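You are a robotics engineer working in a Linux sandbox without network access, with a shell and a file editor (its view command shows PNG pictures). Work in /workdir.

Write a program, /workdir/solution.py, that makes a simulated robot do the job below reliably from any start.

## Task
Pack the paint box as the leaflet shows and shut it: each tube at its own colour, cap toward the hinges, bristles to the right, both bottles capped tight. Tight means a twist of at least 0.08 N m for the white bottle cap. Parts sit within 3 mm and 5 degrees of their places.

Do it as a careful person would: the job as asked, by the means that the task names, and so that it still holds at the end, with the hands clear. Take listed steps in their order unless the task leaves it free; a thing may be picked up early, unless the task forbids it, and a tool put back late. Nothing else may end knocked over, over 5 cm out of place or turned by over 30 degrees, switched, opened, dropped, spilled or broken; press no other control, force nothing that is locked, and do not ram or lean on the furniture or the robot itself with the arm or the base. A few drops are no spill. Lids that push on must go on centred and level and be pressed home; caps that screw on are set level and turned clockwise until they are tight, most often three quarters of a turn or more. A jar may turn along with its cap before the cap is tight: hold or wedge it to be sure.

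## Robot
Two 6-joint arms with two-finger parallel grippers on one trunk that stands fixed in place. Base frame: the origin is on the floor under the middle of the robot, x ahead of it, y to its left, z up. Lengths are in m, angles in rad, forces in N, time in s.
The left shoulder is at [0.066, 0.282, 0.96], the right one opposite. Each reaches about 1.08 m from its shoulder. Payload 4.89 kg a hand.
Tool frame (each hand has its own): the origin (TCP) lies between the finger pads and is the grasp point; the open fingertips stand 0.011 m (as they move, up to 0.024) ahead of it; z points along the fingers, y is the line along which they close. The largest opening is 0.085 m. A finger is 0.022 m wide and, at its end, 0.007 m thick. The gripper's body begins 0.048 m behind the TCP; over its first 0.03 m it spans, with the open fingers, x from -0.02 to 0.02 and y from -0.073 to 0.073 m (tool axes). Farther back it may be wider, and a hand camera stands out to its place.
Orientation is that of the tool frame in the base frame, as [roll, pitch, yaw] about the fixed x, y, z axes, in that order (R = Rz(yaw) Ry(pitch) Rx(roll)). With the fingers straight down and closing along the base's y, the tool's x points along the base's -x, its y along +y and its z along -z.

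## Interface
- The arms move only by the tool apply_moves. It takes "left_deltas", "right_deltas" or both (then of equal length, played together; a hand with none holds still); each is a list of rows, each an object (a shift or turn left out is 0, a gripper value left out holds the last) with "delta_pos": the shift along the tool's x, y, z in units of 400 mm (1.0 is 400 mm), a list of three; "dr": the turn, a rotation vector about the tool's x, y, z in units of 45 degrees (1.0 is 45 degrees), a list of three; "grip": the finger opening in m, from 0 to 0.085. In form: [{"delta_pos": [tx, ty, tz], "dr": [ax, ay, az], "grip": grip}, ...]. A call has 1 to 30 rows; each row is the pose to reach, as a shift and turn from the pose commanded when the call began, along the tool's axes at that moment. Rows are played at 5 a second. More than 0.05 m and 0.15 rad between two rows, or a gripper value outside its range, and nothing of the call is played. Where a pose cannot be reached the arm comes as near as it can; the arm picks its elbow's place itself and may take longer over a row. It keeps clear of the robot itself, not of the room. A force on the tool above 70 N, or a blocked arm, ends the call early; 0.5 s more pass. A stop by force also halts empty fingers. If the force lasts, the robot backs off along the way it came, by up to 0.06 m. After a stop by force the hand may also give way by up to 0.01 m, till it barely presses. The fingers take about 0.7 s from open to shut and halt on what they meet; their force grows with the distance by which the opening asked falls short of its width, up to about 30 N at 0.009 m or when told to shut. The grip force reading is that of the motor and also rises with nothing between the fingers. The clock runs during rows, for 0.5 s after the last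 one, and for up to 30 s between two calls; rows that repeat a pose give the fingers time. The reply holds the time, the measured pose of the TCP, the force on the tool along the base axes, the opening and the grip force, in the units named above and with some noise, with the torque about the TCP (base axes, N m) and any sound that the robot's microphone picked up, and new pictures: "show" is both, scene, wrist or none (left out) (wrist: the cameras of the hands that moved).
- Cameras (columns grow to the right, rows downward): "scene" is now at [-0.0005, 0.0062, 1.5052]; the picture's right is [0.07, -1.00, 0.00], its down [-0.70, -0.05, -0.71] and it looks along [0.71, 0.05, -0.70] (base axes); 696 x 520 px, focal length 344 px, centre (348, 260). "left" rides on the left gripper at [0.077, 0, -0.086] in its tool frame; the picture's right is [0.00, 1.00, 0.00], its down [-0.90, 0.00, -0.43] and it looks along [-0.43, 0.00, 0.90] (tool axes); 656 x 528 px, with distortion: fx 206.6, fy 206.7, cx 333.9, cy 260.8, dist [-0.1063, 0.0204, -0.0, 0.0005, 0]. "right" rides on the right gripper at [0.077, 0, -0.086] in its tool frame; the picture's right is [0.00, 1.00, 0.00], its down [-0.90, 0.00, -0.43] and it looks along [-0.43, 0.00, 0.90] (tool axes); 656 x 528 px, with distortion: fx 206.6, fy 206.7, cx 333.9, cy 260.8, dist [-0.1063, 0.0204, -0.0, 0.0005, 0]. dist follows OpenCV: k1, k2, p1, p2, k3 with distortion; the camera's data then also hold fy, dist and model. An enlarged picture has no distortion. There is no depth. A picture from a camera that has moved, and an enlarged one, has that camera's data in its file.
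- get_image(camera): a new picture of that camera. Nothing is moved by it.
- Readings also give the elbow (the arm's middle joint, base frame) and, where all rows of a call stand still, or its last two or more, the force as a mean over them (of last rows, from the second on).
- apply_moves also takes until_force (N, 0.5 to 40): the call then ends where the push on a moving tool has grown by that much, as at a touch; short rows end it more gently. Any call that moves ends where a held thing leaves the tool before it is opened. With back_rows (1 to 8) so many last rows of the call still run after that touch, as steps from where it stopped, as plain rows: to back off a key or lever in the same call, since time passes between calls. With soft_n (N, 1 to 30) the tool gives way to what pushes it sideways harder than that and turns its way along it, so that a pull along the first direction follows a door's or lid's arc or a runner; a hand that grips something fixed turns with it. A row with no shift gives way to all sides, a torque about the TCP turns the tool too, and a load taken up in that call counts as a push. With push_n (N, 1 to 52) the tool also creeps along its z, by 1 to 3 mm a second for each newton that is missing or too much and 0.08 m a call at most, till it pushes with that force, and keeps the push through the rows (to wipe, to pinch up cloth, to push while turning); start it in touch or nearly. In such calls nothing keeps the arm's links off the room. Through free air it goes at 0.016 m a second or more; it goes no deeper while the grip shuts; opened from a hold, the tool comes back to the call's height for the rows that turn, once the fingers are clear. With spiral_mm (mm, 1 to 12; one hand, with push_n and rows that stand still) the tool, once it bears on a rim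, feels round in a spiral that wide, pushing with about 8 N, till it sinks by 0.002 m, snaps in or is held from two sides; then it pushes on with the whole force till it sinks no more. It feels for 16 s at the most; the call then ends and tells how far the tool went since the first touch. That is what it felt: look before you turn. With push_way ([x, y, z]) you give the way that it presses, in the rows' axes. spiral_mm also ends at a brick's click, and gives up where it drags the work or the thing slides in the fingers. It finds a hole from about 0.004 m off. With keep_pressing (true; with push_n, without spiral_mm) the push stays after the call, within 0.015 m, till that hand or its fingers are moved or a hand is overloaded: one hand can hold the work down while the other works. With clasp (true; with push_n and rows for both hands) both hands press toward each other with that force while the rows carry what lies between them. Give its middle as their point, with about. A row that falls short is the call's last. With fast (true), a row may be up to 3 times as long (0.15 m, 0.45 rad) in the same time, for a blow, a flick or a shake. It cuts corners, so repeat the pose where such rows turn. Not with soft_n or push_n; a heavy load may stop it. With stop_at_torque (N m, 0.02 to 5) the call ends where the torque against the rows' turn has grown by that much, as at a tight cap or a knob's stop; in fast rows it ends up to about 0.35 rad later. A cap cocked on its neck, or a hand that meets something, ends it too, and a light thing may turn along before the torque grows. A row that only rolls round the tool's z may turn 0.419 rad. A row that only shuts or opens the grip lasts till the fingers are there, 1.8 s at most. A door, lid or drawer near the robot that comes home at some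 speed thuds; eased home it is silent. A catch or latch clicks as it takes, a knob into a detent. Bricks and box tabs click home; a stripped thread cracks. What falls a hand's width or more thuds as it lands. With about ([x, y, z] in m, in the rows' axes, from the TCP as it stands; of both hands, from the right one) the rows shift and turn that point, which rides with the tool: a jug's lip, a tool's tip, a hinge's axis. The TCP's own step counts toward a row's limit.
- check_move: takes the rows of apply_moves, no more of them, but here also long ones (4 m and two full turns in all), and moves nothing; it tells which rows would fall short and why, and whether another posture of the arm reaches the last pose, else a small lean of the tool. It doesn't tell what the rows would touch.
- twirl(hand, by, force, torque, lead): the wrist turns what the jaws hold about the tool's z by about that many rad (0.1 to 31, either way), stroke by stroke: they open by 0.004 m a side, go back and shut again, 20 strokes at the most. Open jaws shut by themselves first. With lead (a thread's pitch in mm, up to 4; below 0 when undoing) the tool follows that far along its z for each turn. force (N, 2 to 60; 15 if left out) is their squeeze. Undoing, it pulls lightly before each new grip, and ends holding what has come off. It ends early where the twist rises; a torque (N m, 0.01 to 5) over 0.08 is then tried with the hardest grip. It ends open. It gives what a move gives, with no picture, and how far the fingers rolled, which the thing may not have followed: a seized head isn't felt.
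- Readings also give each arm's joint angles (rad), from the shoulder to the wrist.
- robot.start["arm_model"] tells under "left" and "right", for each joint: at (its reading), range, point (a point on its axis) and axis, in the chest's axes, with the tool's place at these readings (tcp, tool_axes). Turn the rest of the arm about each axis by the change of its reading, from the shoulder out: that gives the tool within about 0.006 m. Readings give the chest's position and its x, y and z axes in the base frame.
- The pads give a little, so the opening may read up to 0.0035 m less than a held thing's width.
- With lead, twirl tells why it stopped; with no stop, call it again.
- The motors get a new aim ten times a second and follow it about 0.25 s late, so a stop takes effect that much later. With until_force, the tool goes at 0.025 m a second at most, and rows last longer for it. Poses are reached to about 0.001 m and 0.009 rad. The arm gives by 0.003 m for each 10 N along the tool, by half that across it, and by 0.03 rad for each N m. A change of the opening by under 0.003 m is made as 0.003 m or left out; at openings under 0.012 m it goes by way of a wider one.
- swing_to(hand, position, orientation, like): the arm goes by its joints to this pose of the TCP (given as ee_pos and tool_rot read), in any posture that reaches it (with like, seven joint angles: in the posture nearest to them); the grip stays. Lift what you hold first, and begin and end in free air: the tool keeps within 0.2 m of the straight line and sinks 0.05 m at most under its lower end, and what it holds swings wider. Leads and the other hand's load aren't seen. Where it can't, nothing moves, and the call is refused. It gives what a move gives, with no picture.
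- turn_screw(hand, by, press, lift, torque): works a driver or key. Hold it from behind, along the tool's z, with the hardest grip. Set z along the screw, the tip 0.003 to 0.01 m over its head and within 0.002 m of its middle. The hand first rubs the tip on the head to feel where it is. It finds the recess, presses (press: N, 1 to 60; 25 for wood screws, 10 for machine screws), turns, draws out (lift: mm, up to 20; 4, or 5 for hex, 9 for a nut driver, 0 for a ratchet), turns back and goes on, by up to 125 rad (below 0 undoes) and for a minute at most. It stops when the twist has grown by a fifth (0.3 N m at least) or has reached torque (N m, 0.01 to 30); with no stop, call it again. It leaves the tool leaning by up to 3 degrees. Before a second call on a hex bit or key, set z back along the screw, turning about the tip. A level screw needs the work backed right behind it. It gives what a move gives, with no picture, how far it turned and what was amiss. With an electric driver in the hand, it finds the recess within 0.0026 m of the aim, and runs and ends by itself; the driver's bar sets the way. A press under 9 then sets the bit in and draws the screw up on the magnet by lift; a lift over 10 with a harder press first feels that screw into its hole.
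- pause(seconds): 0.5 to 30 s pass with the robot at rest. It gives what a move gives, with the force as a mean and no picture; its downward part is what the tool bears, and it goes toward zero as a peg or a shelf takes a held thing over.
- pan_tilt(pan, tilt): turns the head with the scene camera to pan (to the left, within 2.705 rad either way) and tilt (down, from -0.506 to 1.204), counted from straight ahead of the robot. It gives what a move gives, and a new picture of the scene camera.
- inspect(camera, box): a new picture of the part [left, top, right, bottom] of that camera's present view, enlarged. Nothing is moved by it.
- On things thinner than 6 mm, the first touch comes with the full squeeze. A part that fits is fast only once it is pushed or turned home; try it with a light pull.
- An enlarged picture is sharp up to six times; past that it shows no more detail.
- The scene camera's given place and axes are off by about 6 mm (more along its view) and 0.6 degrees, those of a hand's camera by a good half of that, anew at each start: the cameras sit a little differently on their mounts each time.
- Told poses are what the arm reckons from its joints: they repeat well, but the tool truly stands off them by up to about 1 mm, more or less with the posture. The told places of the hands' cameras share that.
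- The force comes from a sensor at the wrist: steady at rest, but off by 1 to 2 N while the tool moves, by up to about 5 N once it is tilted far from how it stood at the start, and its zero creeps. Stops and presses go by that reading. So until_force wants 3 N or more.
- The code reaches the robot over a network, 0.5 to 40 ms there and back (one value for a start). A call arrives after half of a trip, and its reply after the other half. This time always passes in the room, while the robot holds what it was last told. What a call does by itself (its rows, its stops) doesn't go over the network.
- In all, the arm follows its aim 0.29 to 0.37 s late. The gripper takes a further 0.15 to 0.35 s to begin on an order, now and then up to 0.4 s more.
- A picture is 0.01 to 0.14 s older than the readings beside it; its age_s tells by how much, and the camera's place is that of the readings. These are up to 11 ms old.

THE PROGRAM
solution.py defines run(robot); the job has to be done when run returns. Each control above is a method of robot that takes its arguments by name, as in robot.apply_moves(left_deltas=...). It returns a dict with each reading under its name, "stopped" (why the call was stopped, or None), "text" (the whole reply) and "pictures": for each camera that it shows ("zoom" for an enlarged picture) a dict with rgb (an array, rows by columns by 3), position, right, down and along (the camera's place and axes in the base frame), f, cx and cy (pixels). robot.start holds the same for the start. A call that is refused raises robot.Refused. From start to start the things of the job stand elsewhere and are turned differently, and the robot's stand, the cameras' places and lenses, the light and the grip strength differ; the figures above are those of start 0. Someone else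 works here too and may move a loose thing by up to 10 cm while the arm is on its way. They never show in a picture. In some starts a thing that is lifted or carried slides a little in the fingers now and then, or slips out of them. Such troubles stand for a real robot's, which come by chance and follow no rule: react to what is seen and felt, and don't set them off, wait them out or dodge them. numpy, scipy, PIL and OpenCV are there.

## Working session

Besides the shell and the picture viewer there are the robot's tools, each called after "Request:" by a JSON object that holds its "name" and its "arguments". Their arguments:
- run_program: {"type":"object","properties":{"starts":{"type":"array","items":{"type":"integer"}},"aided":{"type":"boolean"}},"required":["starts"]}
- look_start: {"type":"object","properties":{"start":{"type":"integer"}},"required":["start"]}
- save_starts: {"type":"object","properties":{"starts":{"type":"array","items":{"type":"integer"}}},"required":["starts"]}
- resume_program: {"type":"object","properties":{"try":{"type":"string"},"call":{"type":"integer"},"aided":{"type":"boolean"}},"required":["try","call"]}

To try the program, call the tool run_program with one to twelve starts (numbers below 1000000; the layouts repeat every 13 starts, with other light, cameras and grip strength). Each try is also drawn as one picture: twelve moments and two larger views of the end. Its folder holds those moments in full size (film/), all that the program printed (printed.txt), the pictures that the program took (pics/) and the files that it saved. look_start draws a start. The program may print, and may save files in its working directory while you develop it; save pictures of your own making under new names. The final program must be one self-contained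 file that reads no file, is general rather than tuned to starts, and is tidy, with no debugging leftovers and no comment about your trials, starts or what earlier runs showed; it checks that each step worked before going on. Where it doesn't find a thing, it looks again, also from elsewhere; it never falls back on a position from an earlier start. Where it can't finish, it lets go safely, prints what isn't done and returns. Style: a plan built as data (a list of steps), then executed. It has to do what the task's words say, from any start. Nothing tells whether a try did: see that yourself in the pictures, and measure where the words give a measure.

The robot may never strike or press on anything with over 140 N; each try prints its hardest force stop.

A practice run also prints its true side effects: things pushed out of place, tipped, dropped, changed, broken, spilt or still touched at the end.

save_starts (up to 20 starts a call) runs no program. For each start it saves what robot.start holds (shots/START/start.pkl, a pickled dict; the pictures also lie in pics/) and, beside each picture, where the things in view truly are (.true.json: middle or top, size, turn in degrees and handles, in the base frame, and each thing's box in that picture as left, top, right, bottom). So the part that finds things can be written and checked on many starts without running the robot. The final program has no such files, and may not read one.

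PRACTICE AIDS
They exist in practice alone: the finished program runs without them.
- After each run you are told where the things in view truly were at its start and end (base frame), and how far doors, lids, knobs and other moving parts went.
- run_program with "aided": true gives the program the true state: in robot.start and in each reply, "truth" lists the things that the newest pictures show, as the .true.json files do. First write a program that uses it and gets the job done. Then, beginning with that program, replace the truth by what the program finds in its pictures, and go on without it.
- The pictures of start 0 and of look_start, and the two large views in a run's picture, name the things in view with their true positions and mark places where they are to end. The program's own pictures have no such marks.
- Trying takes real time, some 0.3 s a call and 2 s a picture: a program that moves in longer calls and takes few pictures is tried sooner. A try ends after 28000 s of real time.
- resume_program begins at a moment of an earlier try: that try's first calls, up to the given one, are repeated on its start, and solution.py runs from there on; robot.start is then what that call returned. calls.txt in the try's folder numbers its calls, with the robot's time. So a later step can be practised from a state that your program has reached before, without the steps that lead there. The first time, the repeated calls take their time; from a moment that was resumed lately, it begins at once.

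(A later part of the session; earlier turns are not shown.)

```bash
cd /workdir && cat src/60_plan.py src/50_arm.py
```

```text
# ---------------------------------------------------------------------------------- choosing grips and ways

HOVER = 0.045
POOR_HOLD, REGRASP = 3.0, 6.0
LOST_MOTION = 1.5 * MM
ARMS_APART = 0.115
# Ever tighter berths for a way: how far the load may sag, the room wanted at the ends, and how fast it widens from there.
BERTHS = ((0.04, 0.012, 0.12), (0.025, 0.012, 0.12), (0.025, 0.012, 0.03), (0, 0.012, 0.03), (0, 0.003, 0.06), (0, 0.003, 0.015))
PARKING = {'left': tool_pose((0.50, 0.30, 1.06), -35 * DEG, (-14 * DEG, -20 * DEG)),
           'right': tool_pose((0.48, -0.38, 1.06), 50 * DEG, (19 * DEG, -16 * DEG))}


class Station:
    """A pose at which a part is taken up, put down, or passed from hand to hand in the air."""

    def __init__(self, T, cost=0.0, final=False, airborne=False, most_lean=62 * DEG):
        self.pose, self.cost, self.final, self.airborne, self.most_lean = T, cost, final, airborne, most_lean


class Hold:
    """An arm that has a part by a grip at a station, with the opening at which its fingers come and go."""

    def __init__(self, arm, grip, station, tool, opening, cost):
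        self.arm, self.grip, self.station, self.tool, self.opening, self.cost = arm, grip, station, tool, opening, cost
        self.part_pose = tool @ inv(grip.pose)

    def backed(self, distance=HOVER):
        """The tool drawn back from the part, as nearly upward as its fingers allow."""
        y = self.tool[:3, 1]
        away = -self.tool[:3, 2] if self.station.airborne else unit(UP - y * y[2])
        return shift(*away * distance) @ self.tool


def links_line(arm, tool):
    joints = arm.linkage.solve(tool)[2]
    return np.vstack([np.linspace(a, b, count) for a, b, count in zip(joints, joints[1:], (14, 5, 2, 5, 2))])


def links_room(arm, tool, things, other_tool):
    """The room round the forearm and wrist, to the other arm and to the first four things: the furniture and the case."""
    line = links_line(arm, tool)
    apart = np.linalg.norm(line[:, None] - links_line(arm.other, other_tool), axis=2).min()
    return min([apart - 0.07] + [shape.clearance(apply(inv(T), line), 0.08) for shape, T in things[:4]]) - 0.05


def hand_room(tool, opening, things, limit=0.02):
    return room(hand_shape(round(opening / MM * 2) / 2), tool, things, limit)


class Route:
    """The search for the cheapest chain of holds that brings a part to one of its goals."""

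    def __init__(self, scene, arms, part, goals=()):
        self.scene, self.arms, self.part, self.goals = scene, arms, part, list(goals)
        self.things, self.grips = scene.things(part), list(part.kind.grips)
        self.holder = next((arm for arm in arms if arm.held is part), None)
        if self.holder:
            self.grips.append(Grip(inv(self.holder.in_hand), self.holder.held_width, 0.0))
        self.rough, self.hold = functools.lru_cache(None)(self.rough), functools.lru_cache(None)(self.hold)

    def rough(self, station):
        """All tool poses for a station, by twin and grip, and what they cost each arm by reach and lean alone."""
        tools = station.pose @ np.array(self.part.kind.twins)[:, None] @ np.array([grip.pose for grip in self.grips])
        lean = np.arccos(np.clip(-tools[..., 2, 2], -1, 1))
        cost = (lean / (40 * DEG)) ** 2 + 0.3 * (1 + tools[..., 0, 0]) + [grip.cost for grip in self.grips]
        spare = np.array([np.min([arm.spare(T) for T in (tools, shift(z=HOVER) @ tools)], axis=0)
                          for arm in self.arms])
        cost = cost + np.maximum(0, 1.2 - spare / 0.04) ** 2
        return tools, np.where((spare > 0.008) & (lean < station.most_lean), cost, np.inf)

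    def links_clear(self, arm, tool):
        return links_room(arm, tool, self.things, PARKING[arm.other.name]) > 0.004

    def hold(self, station, arm, grip, taking):
        """The best hold at a station that keeps clear of everything, or None."""
        tools, costs = self.rough(station)
        width = self.grips[grip].width
        for twin in np.argsort(costs[arm, :, grip])[:np.isfinite(costs[arm, :, grip]).sum()]:
            tool = tools[twin, grip]
            if taking and self.part.failures(tool) > 2 or not self.links_clear(self.arms[arm], tool):
                continue
            for play, cost in ((12, 0.0), (7, 0.4), (4, 1.0), (2.8, 2.0)) if taking else ((6, 0.0), (2.8, 0.2)):
                opening = min(width + play * MM, OPEN)
                left = hand_room(tool, opening, self.things, 3 * MM)
                cost += costs[arm, twin, grip] + max(0, 1 - left / (2.5 * MM)) + 2 * self.part.failures(tool)
                hold = Hold(self.arms[arm], self.grips[grip], station, tool, opening, cost)
                if left > 0.3 * MM and all(self.links_clear(hold.arm, T) and hand_room(T, opening, self.things, 3 * MM) > 1 * MM
                                           for T in (hold.backed(), shift(z=HOVER) @ tool)):
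                    return hold
        return None

    def free_spots(self, avoid=(), at_once=False):
        """Level places with room round them, for each way that the part can lie and face.

        They are those where it lies steadily, or if it is to be put down at once, those that the hand reaches with it.
        """
        kind, scene = self.part.kind, self.scene
        rows = [scene.bench @ shift(y=y) for y in (-0.125, -0.06, 0.02)] + [scene.table @ shift(0, -0.21, TABLE_TOP - MAT_TOP)]
        spots = [row @ shift(x) for row in rows for x in np.arange(-0.36, 0.4, 0.06)]
        others = scene.case() + scene.loose(self.part) + [(FIXTURES, scene.bench)] + list(avoid)
        middle = (self.part.pose[:3, 3] + self.goals[0].pose[:3, 3]) / 2 if self.goals else self.part.pose[:3, 3]
        spots.sort(key=lambda spot: np.linalg.norm(spot[:2, 3] - (0.68, middle[1])) + 0.03 * (spot[2, 3] < MAT_TOP - MM))
        for resting, fold in kind.lies:
            rolls, size = 4.0 * (kind.round and fold == 1), np.ptp(apply(resting, kind.shape.corners), axis=0)
            if not at_once and size[:2].min() < 0.4 * size[2]:
                continue
            for yaw in np.arange(0, 360 / fold, 45) if fold else [0]:
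                poses = [spot @ turn('z', yaw * DEG) @ resting for spot in spots]
                poses = [T for T in poses if not at_once or self.holder.spare(T @ np.array(kind.twins) @ self.grips[-1].pose).max() > 0.03]
                free = (T for T in poses if self.level_under(T) and room(kind.shape, T, others, 0.024) > 0.022)
                yield from (Station(T, REGRASP + rolls + 0.1 * rank) for rank, T in enumerate(itertools.islice(free, 0, 5, 2)))

    def level_under(self, T):
        """Whether the part lies wholly on the mat or wholly on the table."""
        corners, scene = apply(T, self.part.shape.corners), self.scene
        if corners[:, 2].min() > MAT_TOP - 4 * MM:
            return scene.within(scene.bench, corners, (0.42, 0.152)).all()
        return (scene.table_seen and scene.within(scene.table, corners, (0.58, 0.25)).all()
                and not scene.within(scene.bench, corners, (0.432, 0.162)).any())

    def roomier_shifts(self):
        """Level shifts that would give the part more room, the best first."""
        part, scene = self.part, self.scene
        others = scene.case() + scene.loose(part) + [(FIXTURES, scene.bench), (BACKDROP, scene.table)]
        if part.corners()[:, 2].min() < MAT_TOP - 4 * MM:
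            others.append((MAT.shape, scene.bench))
        now, steps = room(part.shape, part.pose, others), []
        for step in np.vstack([ring(2, 0, length, sides=12) for length in (0.02, 0.03, 0.06, 0.09)]) @ scene.box[:3, :3].T:
            rooms = [room(part.shape, shift(*step * share) @ part.pose, others, 0.03) for share in (0.1, 0.3, 0.6, 1)]
            if min(rooms) > min(now - 0.5 * MM, 2 * MM) and self.level_under(shift(*step) @ part.pose):
                steps.append((rooms[-1] - 0.15 * np.linalg.norm(step) - 0.4 * max(0.0, part.pose[0, 3] + step[0] - 0.9), step))
        return [step for _, step in sorted(steps, key=lambda pair: -pair[0])[:6]]

    def fingertip_poses(self, step):
        """Poses at which shut fingertips get a purchase on the part, to draw it by a shift.

        A brush would roll away except at its flat ferrule, and a tube goes toward its tail only if hooked by its shoulder.
        """
        part, way = self.part, unit(step)
        hooked = part.kind is TUBE and way @ part.pose[:3, 1] < -0.5
        spot = np.r_[apply(part.pose, (0.045 * (part.kind is BRUSH), 0.029 * hooked, 0))[:2], part.corners()[:, 2].max()]
        leans = [lean for size in (20, 40, 55) for lean in ring(2, 0, size * DEG, sides=8) if not hooked or abs(unit(lean) @ way) < 0.4]
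        for lean in [np.zeros(3)] * (not hooked) + leans:
            for ahead, yaw in itertools.product((-2,) if lean.any() else (-3, 0, 3, 5.5, 8), range(0, 360, 45)):
                tool = tool_pose((0, 0, 0), heading(self.scene.box) + yaw * DEG, lean[:2])
                corners = apply(tool, hand_shape(0).corners)
                yield shift(*spot + way * ahead * MM - corners[corners[:, 2] < corners[:, 2].min() + 0.5 * MM].mean(0)) @ tool

    def drag(self):
        """A way to draw the part onto a goal that it lies just beside, or else to more room: an arm, its pose and the shift."""
        part = self.part
        steps = [(goal.pose - part.pose)[:3, 3] * (1, 1, 0) for goal in self.goals[:1] if gap(goal.pose, part.pose)[0] < 0.012]
        for step in [step + unit(step) * LOST_MOTION for step in steps] or (self.roomier_shifts() if part.searches else []):
            for tool, arm in itertools.product(self.fingertip_poses(step), self.arms):
                if part.failures(tool) < 2 and all(
                        arm.spare(T) > 0.012 and self.links_clear(arm, T) and hand_room(T, 0, self.things, 3 * MM) > 1 * MM
                        for T in (tool, shift(*step) @ tool, shift(z=HOVER) @ tool, shift(*step + UP * HOVER) @ tool)):
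                    return arm, tool, step
        return None

    def passing_places(self):
        between = self.scene.bench @ shift(0, -0.19, 0.21)
        for (resting, _), yaw, tilt in itertools.product(self.part.kind.lies, range(0, 360, 90), (-45, 45)):
            T = between @ turn('y', tilt * DEG) @ turn('z', yaw * DEG) @ pose(axes=resting[:3, :3])
            yield Station(T, 1.5 * REGRASP, airborne=True)

    def apart(self, giving, taking):
        """Whether two hands can have the part at once."""
        hand = [(hand_shape(round(giving.opening / MM)), giving.tool)]
        return giving.arm is not taking.arm and all(
            links_room(taking.arm, T, [], giving.tool) > ARMS_APART and hand_room(T, taking.opening, hand) > 0.01
            for T in (taking.tool, taking.backed()))

    def search(self, stations):
        """A* over holds. Clearances are worked out only for the links that come to the front of the queue."""
        to_goal = np.min([self.rough(goal)[1].min(1) + goal.cost for goal in self.goals], axis=0)
        rest = np.minimum(to_goal, REGRASP + 1)
        queue, order, done = [], itertools.count(), set()

        def offer(spent, guess, chain, link):
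            heapq.heappush(queue, (spent + guess, next(order), spent, chain, link))

        def take(spent, chain, station):
            costs = self.rough(station)[1].min(1)[:, :len(self.part.kind.grips)]
            for arm, grip in np.argwhere(np.isfinite(costs)).tolist():
                offer(spent, costs[arm, grip] + rest[arm, grip], chain, (station, arm, grip, True))

        def bring(spent, chain, arm, grip):
            for station in stations:
                cost = self.rough(station)[1][arm, :, grip].min() + station.cost
                if np.isfinite(cost):
                    offer(spent, cost + (not station.final), chain, (station, arm, grip, False))

        if self.holder:
            bring(0.0, [], self.arms.index(self.holder), len(self.grips) - 1)
        else:
            take(0.0, [], Station(self.part.pose))
        while queue and self.hold.cache_info().misses < 2500:
            _, _, spent, chain, link = heapq.heappop(queue)
            station, arm, grip, taking = link
            key = (arm, grip) if taking else (station, arm, grip) if station.airborne else station
            hold = None if key in done else self.hold(*link)
            if hold is None:
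                continue
            if not chain or chain[-1] is not hold:
                if taking and station.airborne and not self.apart(chain[-1], hold):
                    continue
                spent += hold.cost + station.cost * (not taking)
                offer(spent, rest[arm, grip] if taking else not station.final, chain + [hold], link)
            elif station.final:
                return chain
            else:
                done.add(key)
                bring(spent, chain, arm, grip) if taking else take(spent, chain, station)
        return None

    def to_free_spot(self):
        self.goals = [Station(shift(z=drop) @ spot.pose, spot.cost + 500 * drop, final=True)
                      for spot in self.free_spots(at_once=True) for drop in (0, 4 * MM, 12 * MM)]
        return self.search(self.goals) if self.goals else None

    def holds(self):
        """The chain of holds, straight to a goal if that can be done, else by way of other stations."""
        return self.goals and (self.search(self.goals) or self.search([*self.goals, *self.free_spots(), *self.passing_places()]))


def clear_way(arm, goal, things, opening):
    """Poses that lead the hand and its load round everything to a goal.

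    Only the ends of the way may be tight, and between them the load gets room to sag in the fingers, if that can be had.
    """
    def round_load(T):
        return room(arm.held.shape, T @ arm.in_hand, things) if arm.held else 1.0

    def left(T):
        return min(round_load(T), hand_room(T, opening, things), links_room(arm, T, things, arm.other.aim) + 0.008)

    def stood_off(T, height, back):
        toward = unit(arm.linkage.base[:2] - T[:2, 3])
        return shift(*toward * back, max(0.0, height - T[2, 3])) @ T

    def wanted(T, at_ends, widening):
        return min(0.012, *(min(at_ends, margin - 1 * MM) + widening * np.dot(gap(end, T), (1, 0.1)) for end, margin in ends))

    start = arm.aim
    ends, top = [(T, left(T)) for T in (start, goal)], max(start[2, 3], goal[2, 3])
    ways = [[]] + [[stood_off(start, height, a), stood_off(goal, height, b)] for height in (top, 0.87, 0.93, 1.0, 1.07)
                   if height >= top for a, b in itertools.product((0.0, 0.08, 0.2), repeat=2)]
    ways.sort(key=lambda way: np.linalg.norm(np.diff([T[:3, 3] for T in (start, *way, goal)], axis=0), axis=1).sum())
    for (sag, *berth), way in itertools.product(BERTHS, ways):
        poses = arm.path(*way, goal, step=0.02, swing=0.15)
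        between = [T for T in poses if min(np.linalg.norm((T - end)[:2, 3]) for end in (start, goal)) > 0.015]
        if (arm.spare(np.array(poses)).min() > min(0.004, arm.spare(start) - 1 * MM)
                and all(round_load(shift(z=-sag) @ T) > 0.5 * MM for T in between if sag)
                and all(left(T) > wanted(T, *berth) for T in poses)):
            return [*way, goal]
    raise Trouble(f'no clear way for the {arm.name} arm')


# ---------------------------------------------------------------------------------- moving an arm

class Trouble(Exception):
    """A step did not go as it should."""


class Rig:
    """The robot with its newest readings."""

    def __init__(self, robot):
        self.robot, self.state, self.lenses = robot, dict(robot.start), robot.start['pictures']
        self.arms = self.left, self.right = Arm(self, 'left'), Arm(self, 'right')
        self.left.other, self.right.other = self.right, self.left

    def call(self, control, **arguments):
        try:
            reply = getattr(self.robot, control)(**arguments)
        except self.robot.Refused as refusal:
            raise Trouble(f'{control} was refused: {refusal}') from refusal
        self.state.update(reply)
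        return reply


class Arm:
    def __init__(self, rig, name):
        self.rig, self.name = rig, name
        self.linkage = Linkage(rig.state['arm_model'][name], np.array(rig.state['chest position']))
        self.aim, self.mount = self.pose, MOUNT
        self.other = self.grey = self.held = self.in_hand = self.held_width = None
        self.mishaps = 0

    def read(self, what):
        return np.array(self.rig.state[f'{self.name}_{what}'])

    @property
    def pose(self):
        return pose(self.read('ee_pos'), Rotation.from_euler('xyz', self.read('tool_rot')).as_matrix())

    @property
    def width(self):
        return float(self.read('gripper_width'))

    def squeeze(self):
        """The grip's force, as the mean of two readings."""
        first = self.read('gripper_force')
        self.rig.call('pause', seconds=0.5)
        return (first + self.read('gripper_force')) / 2

    def lost_load(self):
        return self.held and (self.width < self.held_width - 2.2 * MM or self.read('gripper_force') < 1 and self.squeeze() < 0.5)

    def hand(self):
        return hand_shape(round(self.width / MM)), self.pose

    def spare(self, T):
        return self.linkage.solve(T)[0]

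    def between(self, A, B, step=0.045, swing=0.135):
        """Poses from A to B, round the way that the wrist's range allows."""
        (yaw_a, lean_a), (yaw_b, lean_b) = yaw_and_lean(A), yaw_and_lean(B)
        change = (yaw_b - yaw_a + np.pi) % (2 * np.pi) - np.pi
        rolls = self.linkage.solve(np.array([A, B]))[1]
        change += 2 * np.pi * np.round((rolls[0] - rolls[1] - change) / (2 * np.pi))
        angle = np.hypot(change, np.linalg.norm(lean_b - lean_a)) * (1 + 0.3 * np.linalg.norm([lean_a, lean_b], axis=1).max())
        count = int(np.ceil(max(gap(A, B)[0] / step, angle / swing, 1)))
        return [tool_pose(A[:3, 3] + (B[:3, 3] - A[:3, 3]) * part, yaw_a + change * part, lean_a + (lean_b - lean_a) * part)
                for part in np.arange(1, count + 1) / count]

    def path(self, *poses, **limits):
        return [T for A, B in zip((self.aim,) + poses, poses) for T in self.between(A, B, **limits) + [B]]

    def rows(self, poses, grip=None):
        rows = []
        for T in poses:
            six = six_of(inv(self.aim) @ T)
            rows.append({'delta_pos': (six[:3] / 0.4).tolist(), 'dr': (six[3:] / (45 * DEG)).tolist()})
            if grip is not None:
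                rows[-1]['grip'] = float(np.clip(grip, 0, OPEN))
        return rows

    def play(self, poses, grip=None, **options):
        """Run through poses; returns why the arm stopped early, or None."""
        poses = list(poses)
        while poses:
            count = next((i for i, T in enumerate(poses[:30]) if gap(self.aim, T)[1] > 2.9), 30)
            part, poses = poses[:count], poses[count:]
            reply = self.rig.call('apply_moves', **{self.name + '_deltas': self.rows(part, grip)}, **options)
            if reply['stopped'] or gap(part[-1], self.pose)[0] > 0.012:
                self.aim = self.pose
                return reply['stopped'] or 'fell short'
            self.aim = part[-1]
        return None

    def move(self, *poses, grip=None, **options):
        """Go through poses in free air and come to rest; back away from anything that stops the arm."""
        way = [self.aim] + self.path(*poses)
        stopped = self.play(way[1:], grip, **options)
        if stopped:
            if 'left the tool' not in stopped:
                reached = np.argmin([np.dot(gap(T, self.pose), (1, 0.1)) for T in way])
                self.play(self.path(*way[:reached][:-3:-1]))
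            raise Trouble(f'the {self.name} arm was stopped: {stopped}')
        if self.lost_load():
            raise Trouble(f'the {self.held.name} has slipped out of the fingers')

    def steer(self, T, within=0.25 * MM):
        """Go to a pose close by and correct for the joints' friction."""
        self.move(T)
        for _ in range(3):
            off, askew = gap(self.pose, T)
            if max(off, 0.1 * askew) < within:
                break
            self.move(self.aim @ inv(self.pose) @ T)
        self.aim = T

    def feel(self, T, force=4, step=0.005):
        """Go slowly to a pose, or until something is touched; tells how far short of it the tool is."""
        way = unit((T - self.aim)[:3, 3])
        self.play(self.path(T, step=step), until_force=force)
        return (T - self.pose)[:3, 3] @ way

    def press(self, T, force):
        """Shift sideways to over or under a pose, while pushing straight down."""
        level = pose((*T[:2, 3], self.aim[2, 3]), T[:3, :3])
        rows = self.rows(self.path(level, step=max(MM, gap(self.aim, level)[0] / 24)) + [level] * 2)
        self.rig.call('apply_moves', **{self.name + '_deltas': rows}, push_n=force, push_way=(-UP @ self.aim[:3, :3]).tolist())
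        self.aim = pose((*T[:2, 3], self.pose[2, 3]), T[:3, :3])

    def jaws(self, opening):
        self.play([self.aim] * 2, opening)

    def twirl(self, **settings):
        reply = self.rig.call('twirl', hand=self.name, **settings)
        self.aim = self.pose
        return reply

    def look(self, points, margin=0.01):
        """An enlarged picture that holds these points."""
        local = apply(inv(self.pose @ self.mount), points)
        flat = np.vstack([(local[:, :2] + side * margin) / np.maximum(local[:, 2:], 0.03) for side in (-1, 1)])
        flat[:, 1] = np.minimum(flat[:, 1], 0.62)
        lens, square = self.rig.lenses[self.name], np.sum(flat ** 2, axis=1, keepdims=True)
        size = np.array(lens['rgb'].shape[1::-1])
        pixels = flat * (1 + lens['dist'][0] * square + lens['dist'][1] * square ** 2) * lens['f'] + (lens['cx'], lens['cy'])
        low, high = np.clip([pixels.min(0), pixels.max(0)], 0, size)
        half = np.clip(np.max((high - low) / size), 1 / 6, 1) * size / 2
        middle = np.clip((low + high) / 2, half, size - half)
        box = np.round(np.r_[middle - half, middle + half]).astype(int).tolist()
        picture, tool = self.rig.call('inspect', camera=self.name, box=box)['pictures']['zoom'], self.pose
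        view = View(picture, tool @ self.mount, [(finger_screen(round(self.width / MM)), tool), self.other.hand()], self.grey)
        view.tool, view.opening = tool, round(self.width / MM, 1)
        return view
```

```bash
cd /workdir && cat src/55_scene.py src/25_shapes.py
```

```text
# ---------------------------------------------------------------------------------- what is where

# How far a pose may be off, along and about three axes, before it is fitted to pictures.
ANYHOW = [6 * MM, 6 * MM, 6 * MM, 15 * DEG, 15 * DEG, 10 * DEG]
RESTING = [3 * MM, 3 * MM, 1.5 * MM, 2 * DEG, 2 * DEG, 5 * DEG]
LYING = [3 * MM, 3 * MM, 0.25 * MM, 0.05 * DEG, 0.05 * DEG, 5 * DEG]
FLAT = [3 * MM, 3 * MM, 1 * MM, 0.03 * DEG, 0.03 * DEG, 1 * DEG]
FAR_OFF = [3 * MM, 3 * MM, 3 * MM, 0.2 * DEG, 0.2 * DEG, 0.3 * DEG]
GRIPPED = [1 * MM, 1 * MM, 0.25 * MM, 0.3 * DEG, 0.1 * DEG, 0.3 * DEG]
SLID = [8 * MM, 1 * MM, 8 * MM, 0.5 * DEG, 15 * DEG, 0.5 * DEG]
HINGED = [1 * MM, 1 * MM, 1 * MM, 10 * DEG, 0.2 * DEG, 0.2 * DEG]
SEEN, LID_OPEN = 0.36, 95 * DEG


class Part:
    def __init__(self, kind, paint='paint'):
        self.kind, self.shape, self.paint = kind, WHITE_TUBE if paint == 'white' else kind.shape, paint
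        self.pose = self.last_seen = self.seat = None
        self.sightings, self.searches, self.tried = 0, 0, []
        self.name = kind.name if paint == 'paint' else f'{paint} {kind.name}'

    def corners(self, T=None):
        return apply(self.pose if T is None else T, self.shape.corners)

    def failures(self, tool):
        """How often a try at this part with about this pose of the tool has gone wrong."""
        return sum(np.all(np.less(gap(tool, T), (0.008, 8 * DEG))) for T in self.tried)

    def lose(self):
        self.pose, self.last_seen, self.sightings = None, self.pose, 0


class Scene:
    """The poses of the table, the bench (its mat), the box and the parts, as last seen."""

    def __init__(self):
        self.table = self.bench = self.box = None
        self.lid, self.mirages, self.table_seen = LID_OPEN, [], False
        self.tubes = {paint: Part(TUBE, paint) for paint in PAINTS}
        self.bottles, self.caps, self.brushes = ([Part(kind) for _ in range(count)]
                                                 for kind, count in ((BOTTLE, 2), (CAP, 2), (BRUSH, 3)))
        self.bar, self.divider, self.dipper = Part(BAR), Part(DIVIDER), Part(DIPPER)
        self.parts = [*self.tubes.values(), *self.bottles, *self.brushes, *self.caps, self.bar, self.divider, self.dipper]

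    def case(self, box=None):
        box = self.box if box is None else box
        return [(BOX.shape, box), (LID, box @ hinged(self.lid))]

    def loose(self, *but):
        return [(part.shape, part.pose) for part in self.parts if part.pose is not None and part not in but]

    def furniture(self):
        return [(TABLE, self.table), (BENCH, self.bench)]

    def things(self, *but):
        """All that the hands keep clear of, the large things first."""
        return self.furniture() + [(BOX.shape, self.box), (LID_BERTH, self.box @ hinged(self.lid))] + self.loose(*but)

    def within(self, frame, places, half, middle=(0, 0)):
        """Which places lie over a rectangle of a frame."""
        return np.all(np.abs((places[..., :2] - frame[:2, 3]) @ frame[:2, :2] - middle) < half, axis=-1)

    def in_box(self, T):
        return self.within(self.box, T[:3, 3], (0.16, 0.102)) and T[2, 3] < MAT_TOP + 0.065

    def move_box(self, box):
        """The box is now here, and so is what lies in it."""
        for part in self.parts:
            if part.pose is not None and self.in_box(part.pose):
                part.pose = box @ inv(self.box) @ part.pose
        self.box = box

    def find_bench(self, views):
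        views = [view.among(self.case()) for view in views]
        found = Chart(views, *TABLE_CORNERS, 5 * MM).search(MAT, TABLE_TOP, 3)
        mats = [T @ turn('z', np.pi * (T[1, 0] > 0)) for _, T in found]
        mats = [fit(views, MAT.shape, likeliest(views, MAT.shape, T, T, BOX_SPANS), FLAT, 3 * MM) for T in mats]
        mats = [T for T in mats if grade(views, MAT.shape, T) > SEEN]
        if not mats:
            raise Trouble('the mat is not in sight')
        self.bench = levelled(max(mats, key=lambda T: grade(views, MAT.shape, T)), MAT_TOP)

    def find_table(self, views):
        """Find the table by its edges. If the front one doesn't show, the table is taken to lie square under the mat."""
        def fitted(T):
            for spans in ([0, 0.05, 0, 0, 0, 8 * DEG], [0.09, 0, 0, 0, 0, 0]):
                T = likeliest(views, TOP, T, T, spans, faint=40)
            return fit(views, TOP, T, FLAT, 3 * MM)

        views = [view.among(self.case() + [(MAT.shape, self.bench)]) for view in views]
        T = max((fitted(self.bench @ shift(y=y)) for y in (-0.03, 0, 0.03, 0.06)), key=lambda T: explained(views, TOP, T))
        index, _, strength = edges_borne(views, TOP, T)
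        self.table_seen = strength[TOP.points[index, 1] < TOP.low[0, 1] + MM].sum() > 30
        self.table = levelled(T, MAT_TOP) if self.table_seen else self.bench

    def find_box(self, views):
        found = Chart(views, *TABLE_CORNERS, 5 * MM).search(BOX, MAT_TOP, 3)
        if not found:
            raise Trouble('the box is not in sight')
        boxes = [fit(views, BOX.shape, T, FLAT, 8 * MM) for _, T in found]
        self.move_box(levelled(max(boxes, key=lambda T: grade(views, BOX.shape, T)), MAT_TOP))

    def refit_box(self, views):
        """Follow the box by a small shift; tells whether it was still there."""
        def fitted(T):
            T = fit(views, BOX.shape, T, FLAT, 3 * MM)
            return support(views, BOX.shape, T), T

        views, level = [view.among(self.case()[1:] + self.loose()) for view in views], levelled(self.box, MAT_TOP)
        mark, box = fitted(level)
        if mark < 0.55:
            mark, box = max((mark, box), fitted(likeliest(views, BOX.shape, level, level, BOX_SPANS)), key=lambda pair: pair[0])
        if mark > 0.4:
            self.move_box(box)
        return mark > 0.4

    def refit_lid(self, views):
        """Find how far the lid is open: about as far as was thought, or else it has fallen shut or back."""
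        def evidence(T):
            uncovered = [view.among([(LID, T)] + self.loose()) for view in views]
            return explained(views, LID, T) + explained(uncovered, BOX.shape, self.box)

        lids = [fit(views, LID, self.box @ hinged(angle), HINGED, 8 * MM, self.box[:3, :3]) for angle in (self.lid, 0, LID_OPEN)]
        T = max(lids, key=evidence)
        if support(views, LID, T) > SEEN:
            self.lid = -six_of(inv(self.box) @ T)[3]

    def follow_box(self, views):
        """Find the box in views of the whole table, though it may have been moved or its lid may have fallen."""
        if not self.refit_box(views):
            self.refit_lid(views)
            if not self.refit_box(views):
                self.find_box(views)

    def need_open_lid(self):
        if self.lid < 80 * DEG:
            raise Trouble('the lid has fallen shut')

    def squared(self, kind, T):
        """The pose of a round thing or a brush, spun about its axis so that its y lies level or along the bench."""
        if kind is BRUSH:
            return T @ turn('x', np.arctan2(-T[2, 1], T[2, 2]))
        if not kind.round:
            return T
        y = np.cross(UP, T[:3, 2]) if np.hypot(*T[:2, 2]) > 0.1 else np.cross(T[:3, 2], self.bench[:3, 0])
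        return pose(T[:3, 3], np.stack([np.cross(unit(y), T[:3, 2]), unit(y), T[:3, 2]], axis=1))

    def ground(self, places):
        """The height of the mat or the table under these places."""
        return np.where(self.within(self.bench, places, (0.42, 0.15)), MAT_TOP, TABLE_TOP)

    def laid(self, kind, T, well_above=4 * MM):
        """The pose nearest to T at which a thing lies flat, and on the mat or the table unless it is well above them."""
        T = self.squared(kind, T)
        resting, twin = max(((lie, twin) for lie, _ in kind.lies for twin in kind.twins),
                            key=lambda pair: pair[0][2, :3] @ (T @ pair[1])[2, :3])
        foot = T @ twin @ inv(resting)
        height = min((MAT_TOP, TABLE_TOP), key=lambda level: abs(level - foot[2, 3]))
        height = max(height if abs(height - foot[2, 3]) < well_above else foot[2, 3], self.ground(T[:3, 3]))
        flat = levelled(foot, height) @ resting
        return pose((*T[:2, 3], flat[2, 3]), flat[:3, :3])

    def grade(self, views, part, T, known=()):
        """How well the views bear out a part at a pose, and not at all if it would be sunk in the mat or the table."""
        corners = part.corners(T)
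        return grade(views, part.shape, T, part.paint, known) * np.all(corners[:, 2] > self.ground(corners) - 6 * MM)

    def clear_views(self, views, part):
        return [view.among(self.case() + self.loose(part) + [(FIXTURES, self.bench)]) for view in views]

    def nudged(self, views, part, T):
        return likeliest(views, part.shape, T, pose(T[:3, 3]), [8 * MM, 8 * MM, 0, 0, 0, 5 * DEG * (not part.kind.round)])

    def nearby(self, views, part, T, doubt):
        """The pose of a part that is within a few mm of T."""
        fits = [fit(views, part.shape, U, doubt, 1.5 * MM) for U in (self.nudged(views, part, T), T)]
        return max(fits, key=lambda U: support(views, part.shape, U))

    def tumbled(self, views, part, T):
        """Fits of a round thing near T that stands, leans on an edge or lies, whichever way."""
        for tilt, yaw in [(0, 0), *itertools.product((25, 90), range(0, 360, 45))]:
            U = pose(T[:3, 3]) @ turn('z', yaw * DEG) @ turn('y', tilt * DEG)
            U = shift(z=np.max(self.ground(part.corners(U)) - part.corners(U)[:, 2])) @ U
            U = likeliest(views, part.shape, U, pose(U[:3, 3]), [12 * MM, 12 * MM, 0, 0, 0, 0])
            yield fit(views, part.shape, U, ANYHOW, 3 * MM)

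    def afloat(self, part, T):
        """Whether a part is raised or tilted with nothing to rest on or lean against."""
        down = self.laid(part.kind, T, 1)
        if T[2, 3] < down[2, 3] + 2 * MM and gap(self.squared(part.kind, T), down)[1] < 4 * DEG:
            return False
        others = self.case() + self.loose(part) + [(FIXTURES, self.bench), (BACKDROP, self.table)]
        on_mat = self.within(self.bench, part.corners(T), (0.426, 0.156)).all()
        return room(part.shape, T, others + [(MAT.shape, self.bench)] * (not on_mat), 4 * MM, 3 * MM) > 3 * MM

    def settled(self, views, part, T):
        """The grade and pose of a part that is about at T. It lies flat unless the views speak against that."""
        def best_fit(T):
            flats = [self.laid(part.kind, T)]
            if part.kind is BAR and not self.in_box(T):
                flats = [self.laid(BAR, T @ roll, 1) for roll in (LEVEL, ROLLED)]
                flats = [likeliest(views, part.shape, U, levelled(U, U[2, 3]), [0, 16 * MM, 0, 0, 0, 5 * DEG]) for U in flats]
            fits = [(self.nearby(views, part, U, LYING), 1) for U in flats] + [
                (fit(views, part.shape, T, ANYHOW, 4 * MM), 0.86),
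                (fit(views, part.shape, self.nearby(views, part, T, RESTING), ANYHOW, 2 * MM), 0.86)]
            return fits[np.argmax([self.grade(views, part, U) * trust * 0.7 ** self.afloat(part, U) for U, trust in fits])][0]

        views, thought = self.clear_views(views, part), T
        T = best_fit(T)
        if part.kind.round and not self.in_box(T) and self.grade(views, part, T) < 0.6:
            others = [U for U in self.tumbled(views, part, thought) if self.grade(views, part, U) > 1.25 * SEEN]
            T = max([T, *others], key=lambda U: explained(views, part.shape, U))
        if part.kind is DIPPER or part.kind is CAP and not self.in_box(T):
            T = max((T, best_fit(T @ OVERTURNED)), key=lambda U: explained(views, part.shape, U))
        return self.grade(views, part, T), self.squared(part.kind, T)

    def chart(self, views, low, high, *but):
        """A map of a piece of the table, without what is known to be there already."""
        chart = Chart(views, low, high, 2 * MM)
        chart.blank_out(self.case() + self.loose(*but) + [(BACKDROP, self.table)])
        return chart

    def candidates(self, chart, part, count=1):
        """Where things like this part seem to lie on the table, with their grades, the best first."""
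        def on_mat(places):
            return self.within(self.bench, places, (0.445, 0.175))

        def on_table(places):
            return self.within(self.table, places, (0.6, 0.355), (0, 0.095)) & ~self.within(self.bench, places, (0.42, 0.15))

        levels = [(MAT_TOP, on_mat), (TABLE_TOP, on_table)] + [(MAT_TOP + 0.012, on_mat)] * (part.kind is BRUSH)
        found = [pair for height, allowed in levels for pair in chart.search(part.kind, height, count + 10, allowed)]
        found = sorted(found, key=lambda pair: -pair[0])[:2 * count + 14]
        return self.borne_out(chart.views, part, found + [(1.0, self.bench @ STAND)] * (part.kind is DIVIDER), RESTING)

    def best_way_round(self, views, part, T):
        """A round thing on its side looks much the same after a quarter turn; this tells which way it lies."""
        ways = [pose(T[:3, 3], turn('z', quarters * np.pi / 2)[:3, :3] @ T[:3, :3]) for quarters in range(4 if abs(T[2, 2]) < 0.5 else 1)]
        fits = [fit(views, part.shape, self.nudged(views, part, way), LYING, 1.5 * MM) for way in ways]
        return max(fits, key=lambda U: support(views, part.shape, U))

    def taken(self, part, T):
        """Whether another part of the same kind is known to be at a pose."""
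        return any(other.kind is part.kind and other is not part and other.pose is not None
                   and gap(T, other.pose)[0] < 7 * MM for other in self.parts)

    def possible(self, part, T):
        """Whether a part could be at a pose: not inside anything else, and not up in the air."""
        others = self.case() + self.loose(part) + [(FIXTURES, self.bench)] * part.kind.round
        return (not self.taken(part, T)
                and any(room(part.shape, shift(z=up) @ T, others, 0, -2.5 * MM) > -2.5 * MM for up in (0, 2 * MM))
                and room(part.shape, T, self.furniture() + others, 8 * MM, 7 * MM) < 7 * MM)

    def borne_out(self, views, part, found, doubt):
        """Fit and grade the poses that a search has found, and leave out those at which other things are."""
        views, graded, kept = self.clear_views(views, part), [], []
        others = self.case() + self.loose(part) + [(FIXTURES, self.bench), (MAT.shape, self.bench)]
        known = [outlines(view, others) for view in views]
        for score, T in found:
            T = self.best_way_round(views, part, T) if part.kind.round else T
            if part.kind is BAR:
                T = fit(views, part.shape, T, RESTING, 3 * MM)
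                T = likeliest(views, part.shape, T, T, [0.06, 0, 0, 0, 0, 0])
            T = fit(views, part.shape, T, doubt, 3 * MM)
            flat = self.laid(part.kind, T)
            if 2 * MM < flat[2, 3] - T[2, 3] < 12 * MM:
                T = max((T, self.nearby(views, part, flat, LYING)), key=lambda U: self.grade(views, part, U))
            elif abs(flat[2, 3] - T[2, 3]) < 2 * MM and flat[2, :3] @ self.squared(part.kind, T)[2, :3] > np.cos(4 * DEG):
                T = flat
            trust = score ** 0.2 * (1 if self.within(self.bench, T[:3, 3], (0.445, 0.175)) else 0.8)
            trust *= 0.6 ** sum(kind is part.kind and gap(T, U)[0] < 0.015 for kind, U in self.mirages)
            trust *= 0.8 if part.kind.round and T[2, 2] < 0.5 else 1
            if self.possible(part, T):
                graded.append((self.grade(views, part, T, known), trust, self.squared(part.kind, T)))
        for mark, _, T in sorted(graded, key=lambda entry: -entry[0] * entry[1]):
            if room(part.shape, T, [(part.shape, U) for _, U in kept]) > 1 * MM:
                kept.append((mark, T))
        return kept

    def find_near(self, views, part, place):
        """Find a part that has fallen or been moved, on the table or on any level of the box."""
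        chart = Chart(views, place[:2] - 0.14 - part.kind.radius, place[:2] + 0.14 + part.kind.radius, 2 * MM)
        chart.blank_out([(BACKDROP, self.table)])
        found = [pair for height in MAT_TOP + np.array([-12, 0, 6, 12, 18, 26, 34]) * MM
                 for pair in chart.search(part.kind, height, 6)]
        found = [(score, T) for score, T in found if not self.taken(part, T)]
        graded = self.borne_out(views, part, sorted(found, key=lambda pair: -pair[0])[:30], ANYHOW)
        part.pose = next((self.settled(views, part, T)[1] for mark, T in graded if mark > SEEN), None)

    def find_parts(self, views):
        """Find all parts whose places are not known, the plainest kinds first."""
        chart = self.chart(views, *TABLE_CORNERS)
        for kind in (TUBE, BOTTLE, BRUSH, CAP, BAR, DIVIDER, DIPPER):
            missing = [part for part in self.parts if part.kind is kind and part.pose is None]
            if not missing:
                continue
            poses = [T for mark, T in self.candidates(chart, Part(kind), len(missing))[:len(missing)] if mark > 0.2]
            if kind is TUBE and poses:
                paints = name_paints([self.paint_of(views, T) for T in poses], [part.paint for part in missing])
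                missing = [self.tubes[paint] for paint in paints]
            for part, T in zip(missing, poses):
                part.pose = T
            chart.blank_out([(kind.shape, T) for T in poses] + [(REST, self.bench)] * (kind is BRUSH))

    def paint_of(self, views, T):
        seen, names = map(np.concatenate, zip(*[surface_tints(view.among(self.case()), TUBE.shape, T) for view in views]))
        return np.median(seen[names == 'paint'], axis=0)


# ---------------------------------------------------------------------------------- the things

def bevelled(half, bevel, colour):
    """A block about the origin with its edges taken off."""
    return Solid([np.array(signs) * (np.array(half) - bevel * (np.arange(3) != axis))
                  for signs in itertools.product((-1, 1), repeat=3) for axis in range(3)], colour)


def wall(axis, colour, outer, inner, ends, sides=24):
    """A hollow cylinder, as staves."""
    rings = [ring(axis, at, radius, sides=sides) for at in ends for radius in (outer, inner)]
    return [Solid([points[i + k - 1] for points in rings for k in (0, 1)], colour) for i in range(sides)]


SLOTS = -126.9 + 36.25 * np.arange(8)
BAR_NOTCH, DIVIDER_GROOVE, RACKS, NOTCHES = 13.2, 10.55, (-125, -68), (-28, -54, -80)
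SOCKETS, SOCKET_ROW = (40.4, 83.7, 129.5), -54


def box_shape():
    """The box without its lid: x runs to its right, y toward its hinges, z up from its underside."""
    solids = [block((-160, 160), (-102, 102), (0, 6), 'walnut'), block((-153, 153), (-14, -2), (6, 24), 'any')]
    for side in (-1, 1):
        ends = (side * 146, side * 153)
        solids += [block((-160, 160), (side * 94, side * 102), (0, 38), 'walnut'),
                   block((side * 152.4, side * 160), (-102, 102), (0, 38), 'walnut'),
                   block(ends, (BAR_NOTCH - 14.5, BAR_NOTCH + 14.5), (18, 22.3), 'beech')]
        solids += [block(ends, (BAR_NOTCH + s * 6.5, BAR_NOTCH + s * 14.5), (18, 33), 'beech') for s in (-1, 1)]
        solids += [block((DIVIDER_GROOVE + side * 2.45, DIVIDER_GROOVE + side * 6.95), ys, (6, 30), 'beech')
                   for ys in ((-22, -14), (-94, -86))]
    solids += [block((x - 1.4, x + 1.4), (-2, 94), (6, 13.7), 'beech') for x in -145 + 36.25 * np.arange(9)]
    teeth = np.r_[-14, [y + s * 5.3 for y in NOTCHES for s in (1, -1)], -94].reshape(-1, 2)
    for x in RACKS:
        solids += [block((x - 4, x + 4), ys, (6, top), 'beech')
                   for ys, top in [((-94, -14), 26)] + [(ys, 31) for ys in teeth]]
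    webs = np.r_[17.5, [x + s * 16.6 for x in SOCKETS for s in (-1, 1)], 153].reshape(-1, 2)
    solids += [block(xs, (-94, -14), (6, 18), 'beech') for xs in webs]
    solids += [block((17.5, 153), (SOCKET_ROW + s * 16.6, SOCKET_ROW + s * 40), (6, 18), 'beech') for s in (-1, 1)]
    rim = ring(2, 0, 16.7)[:, :2]
    for a, b in zip(rim, np.roll(rim, 1, axis=0)):
        corners = a, b, a * 16.8 / np.abs(a).max(), b * 16.8 / np.abs(b).max()
        solids.append(Solid([(x + SOCKETS[0], y + SOCKET_ROW, z) for x, y in corners for z in (6, 18)], 'beech'))
    return Shape(solids)


def hinged(angle):
    """The lid's pose on the box."""
    return shift(0, 0.1043, 0.038) @ turn('x', -angle)


def lid_shape():
    """The lid with its tab, from the middle of its hinges."""
    solids = [block((-160, 160), (-206.3, -2.3), (28, 34), 'walnut'), block((-20, 20), (-220.3, -206.3), (12.7, 15.8), 'any')]
    solids += [block((-160, 160), ys, (0.3, 34), 'walnut') for ys in ((-206.3, -198.3), (-10.3, -2.3))]
    return Shape(solids + [block(xs, (-206.3, -2.3), (0.3, 34), 'walnut') for xs in ((-160, -152), (152, 160))])


def tube_shape(label='label'):
    """A paint tube, with its cap toward y."""
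    def at(y):
        part = (y + 41) / 68.1
        return y, 14.6 - 4.6 * part, 0.6 + 9.4 * part

    return Shape([block((-14.6, 14.6), (-43.9, -41), (-0.6, 0.6), 'any'), lathe(1, 'paint', at(-41), at(-23.1)),
                  lathe(1, label, at(-23.1), at(-9.8)), lathe(1, 'paint', at(-9.8), at(27.1)),
                  lathe(1, 'any', (27.1, 10), (32.1, 4.1)), lathe(1, 'black', (32.1, 6.3), (42.8, 5.7))], 1.5 * MM)


def bottle_shape():
    body = [(i * half, j * half, z) for half, z in ((15, -25), (16, -24), (16, 8.2), (13.1, 12.8))
            for i in (-1, 1) for j in (-1, 1)]
    return Shape([Solid(body, 'amber'), lathe(2, 'amber', (12.8, 8.1), (22.7, 8.1), (25, 6.1)),
                  lathe(2, 'white', (24, 6.1), (25.05, 6.1)), block((-12.1, 12.1), (-16.05, 16.05), (-10.5, 2.5), 'label'),
                  block((-16.05, 16.05), (-12.1, 12.1), (-10.5, 2.5), 'label')], 1.5 * MM)


def brush_shape():
    """A brush, with its bristles toward x."""
    return Shape([lathe(0, 'black', (-72.5, 2.1), (-54.6, 4.3), (14, 4.3)), lathe(0, 'any', (14, 4.3), (56.8, 5.6, 2.1)),
                  lathe(0, 'bristle', (56.8, 5.6, 2.1), (72.5, 6, 0.8))], 1.5 * MM)


def dipper_shape():
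    rounding = [(-13 - 2 * np.cos(angle), 14 + 2 * np.sin(angle)) for angle in np.linspace(0, np.pi / 2, 5)]
    return Shape(wall(2, 'steel', 16, 14.6, (-13, 15)) + [lathe(2, 'steel', *rounding)], 1.5 * MM)


def cap_shape():
    return Shape(wall(2, 'white', 12.5, 9, (-7.1, 5)) + [lathe(2, 'white', (5, 12.5), (5.9, 12.5), (6.75, 12.15), (7.1, 11.3))], 1.5 * MM)


def bench_shape():
    """The mat with the divider's stand and the brushes' rest, from the middle of the mat's top."""
    solids = [block((-429, 429), (-159, 159), (-12, 0))]
    solids += [block((395 + side * 2.5, 395 + side * 11), (64.5, 104.5), (0, 10)) for side in (-1, 1)]
    solids += [block((x - 4, x + 4), (-137, -34), (0, 17)) for x in (255, 316)]
    return Shape(solids, spacing=5 * MM)


def table_shape():
    """The table, the wall beside it, the leaflet and the cloth, from where a mat would lie square on it."""
    return Shape([block((-610, 610), (-265, 520), (-40, -12)), block((-900, -622), (-900, 900), (-100, 900)),
                  block((-530, -155), (187, 365), (-12, 265)), block((-115, 145), (162, 465), (-12, 25))], spacing=5 * MM)


class Kind:
    """A sort of thing: its shape, how it can lie on a table, and the turns that leave it the same.

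    Each lie is an orientation with the number of like headings in a full turn (0 if it is round).
    """

    def __init__(self, name, shape, lies, twins=(), grips=()):
        self.name, self.shape, self.grips = name, shape, grips
        self.twins = [np.eye(4), *twins]
        self.lies = [(shift(z=-apply(T, shape.corners)[:, 2].min()) @ T, fold) for T, fold in lies]
        self.radius = np.linalg.norm(shape.corners, axis=1).max()
        self.round = lies[0][1] == 0
        self.axis = 2 if self.round else np.ptp(shape.corners, axis=0).argmax()


def from_the_side(width, length, depth, at=0):
    """Grips on a lying jar: across it, or by its two ends."""
    leans = range(-60, 61, 10)
    return [grip for way in (LEVEL, turn('z', np.pi)) for grip in
            pinch((0, 0, at), width, depth, ON_SIDE @ way, leans, cost=0.3)
            + pinch((0, 0, 0), length, depth, ON_SIDE @ ACROSS @ way, leans, cost=1)]


TABLE_TOP, MAT_TOP = 0.740, 0.752
TABLE_CORNERS = (0.48, -0.72), (1.16, 0.72)
LEVEL, ON_SIDE, OVERTURNED = np.eye(4), turn('y', 90 * DEG), turn('x', 180 * DEG)
ROLLED, ACROSS = turn('x', 90 * DEG), turn('z', 90 * DEG)
HALF_TURNS = [turn(axis, np.pi) for axis in 'xyz']
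SPINS = [turn('z', k * 30 * DEG) for k in range(1, 12)]

TABLE, BENCH, LID, STAND = table_shape(), bench_shape(), lid_shape(), shift(0.395, 0.0845, 0.015)
TOP, BACKDROP = Shape(TABLE.solids[:1], spacing=4 * MM), Shape(TABLE.solids[2:], spacing=1)
FIXTURES, REST = Shape(BENCH.solids[1:]), Shape(BENCH.solids[3:])
# A touch from behind would throw the lid shut, so the hands give it a wider berth there.
LID_BERTH = Shape([block((-160, 160), (-206.3, -2.3), (28, 44)), *LID.solids[1:]])
MAT = Kind('mat', Shape([block((-429, 429), (-159, 159), (-12, 0), 'mat')], 4 * MM), [(LEVEL, 2)])
BOX = Kind('box', box_shape(), [(LEVEL, 1)])
RESTING_TUBE = turn('x', 7.9 * DEG)
TUBE = Kind('tube', tube_shape(), [(RESTING_TUBE, 1)], HALF_TURNS[1:2], [
    grip for way in (90, -90) for depth, step, cost in ((4.5, 5, 0), (2, 10, 2)) for grip in pinch(
        (0, 25, 0), 21.5, depth, inv(RESTING_TUBE) @ turn('z', way * DEG), range(-50, 51, step), (0, -10, 10, -20, 20), cost)])
# On white paint, the label has no edges to be seen.
WHITE_TUBE = tube_shape(label='paint')
BAR_ROLLS = [side * roll for side in (-1, 1) for roll in (7, 14, 17, 20, 23, 26, 29)]
BAR = Kind('keeper bar', Shape([bevelled((151, 6, 7), 1.1, 'beech')]), [(LEVEL, 2), (ROLLED, 2)], HALF_TURNS, [
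    *[grip for x, cost in ((-32, 0), (32, 1), (-80, 2), (80, 2)) for frame, width in ((LEVEL, 12), (ROLLED, 14)) for depth in (4.5, 3, 1.5)
      for grip in pinch((x, 0, 0), width, depth, frame, range(-30, 31, 10), cost=cost + 1.5 - depth / 3)],
    *[grip for frame, width in ((LEVEL, 13), (ROLLED, 14.5)) for up in (0, 1, 2)
      for grip in pinch((-32, 0, 0), width, 2.5, frame @ shift(z=up * MM), (0,), BAR_ROLLS, 11 + up / 2)]])
DIVIDER = Kind('divider', Shape([bevelled((2, 39.5, 15), 0.8, 'beech')]), [(LEVEL, 2), (ON_SIDE, 2)], HALF_TURNS, [
    *pinch((0, 0, 6), 4, 6, ACROSS), *pinch((0, 24, 6), 4, 6, ACROSS, cost=1), *pinch((0, -24, 6), 4, 6, ACROSS, cost=1),
    *[grip for y in (-22, 22) for grip in pinch((0, y, 0), 30, 1.5, ON_SIDE @ ACROSS, (-10, 0, 10), cost=1)]])
DIPPER = Kind('dipper', dipper_shape(), [(LEVEL, 0), (OVERTURNED, 0), (ON_SIDE, 1)], SPINS, [
    *pinch((0, 0, 7), 32, 7), *pinch((0, 0, -7), 32, 7, OVERTURNED), *from_the_side(32, 30, 7)])
BOTTLE = Kind('bottle', bottle_shape(), [(LEVEL, 4), (ON_SIDE, 1)], SPINS[2::3], [
    *pinch((0, 0, 0), 32, 8), *from_the_side(32, 50, 7, at=-6),
    *[grip for way in (0, 45) for grip in pinch((0, 0, 19), 16.2, 4.5, turn('z', way * DEG), range(-40, 41, 10), cost=1.5)]])
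CAP = Kind('cap', cap_shape(), [(LEVEL, 0), (OVERTURNED, 0), (ON_SIDE, 1)], SPINS, [
    *pinch((0, 0, 0), 25, 5), *pinch((0, 0, 0), 25, 5, OVERTURNED), *from_the_side(25, 14.2, 5)])
BRUSH = Kind('brush', brush_shape(), [(LEVEL, 1)], HALF_TURNS[:1], [
    grip for way in (0, 180) for depth, cost in ((6, 0), (3, 0.7)) for grip in
    pinch((-16, 0, 0), 8.6, depth, turn('z', way * DEG), range(-50, 51, 10), (0, -12, 12, -24, 24), cost)])
```

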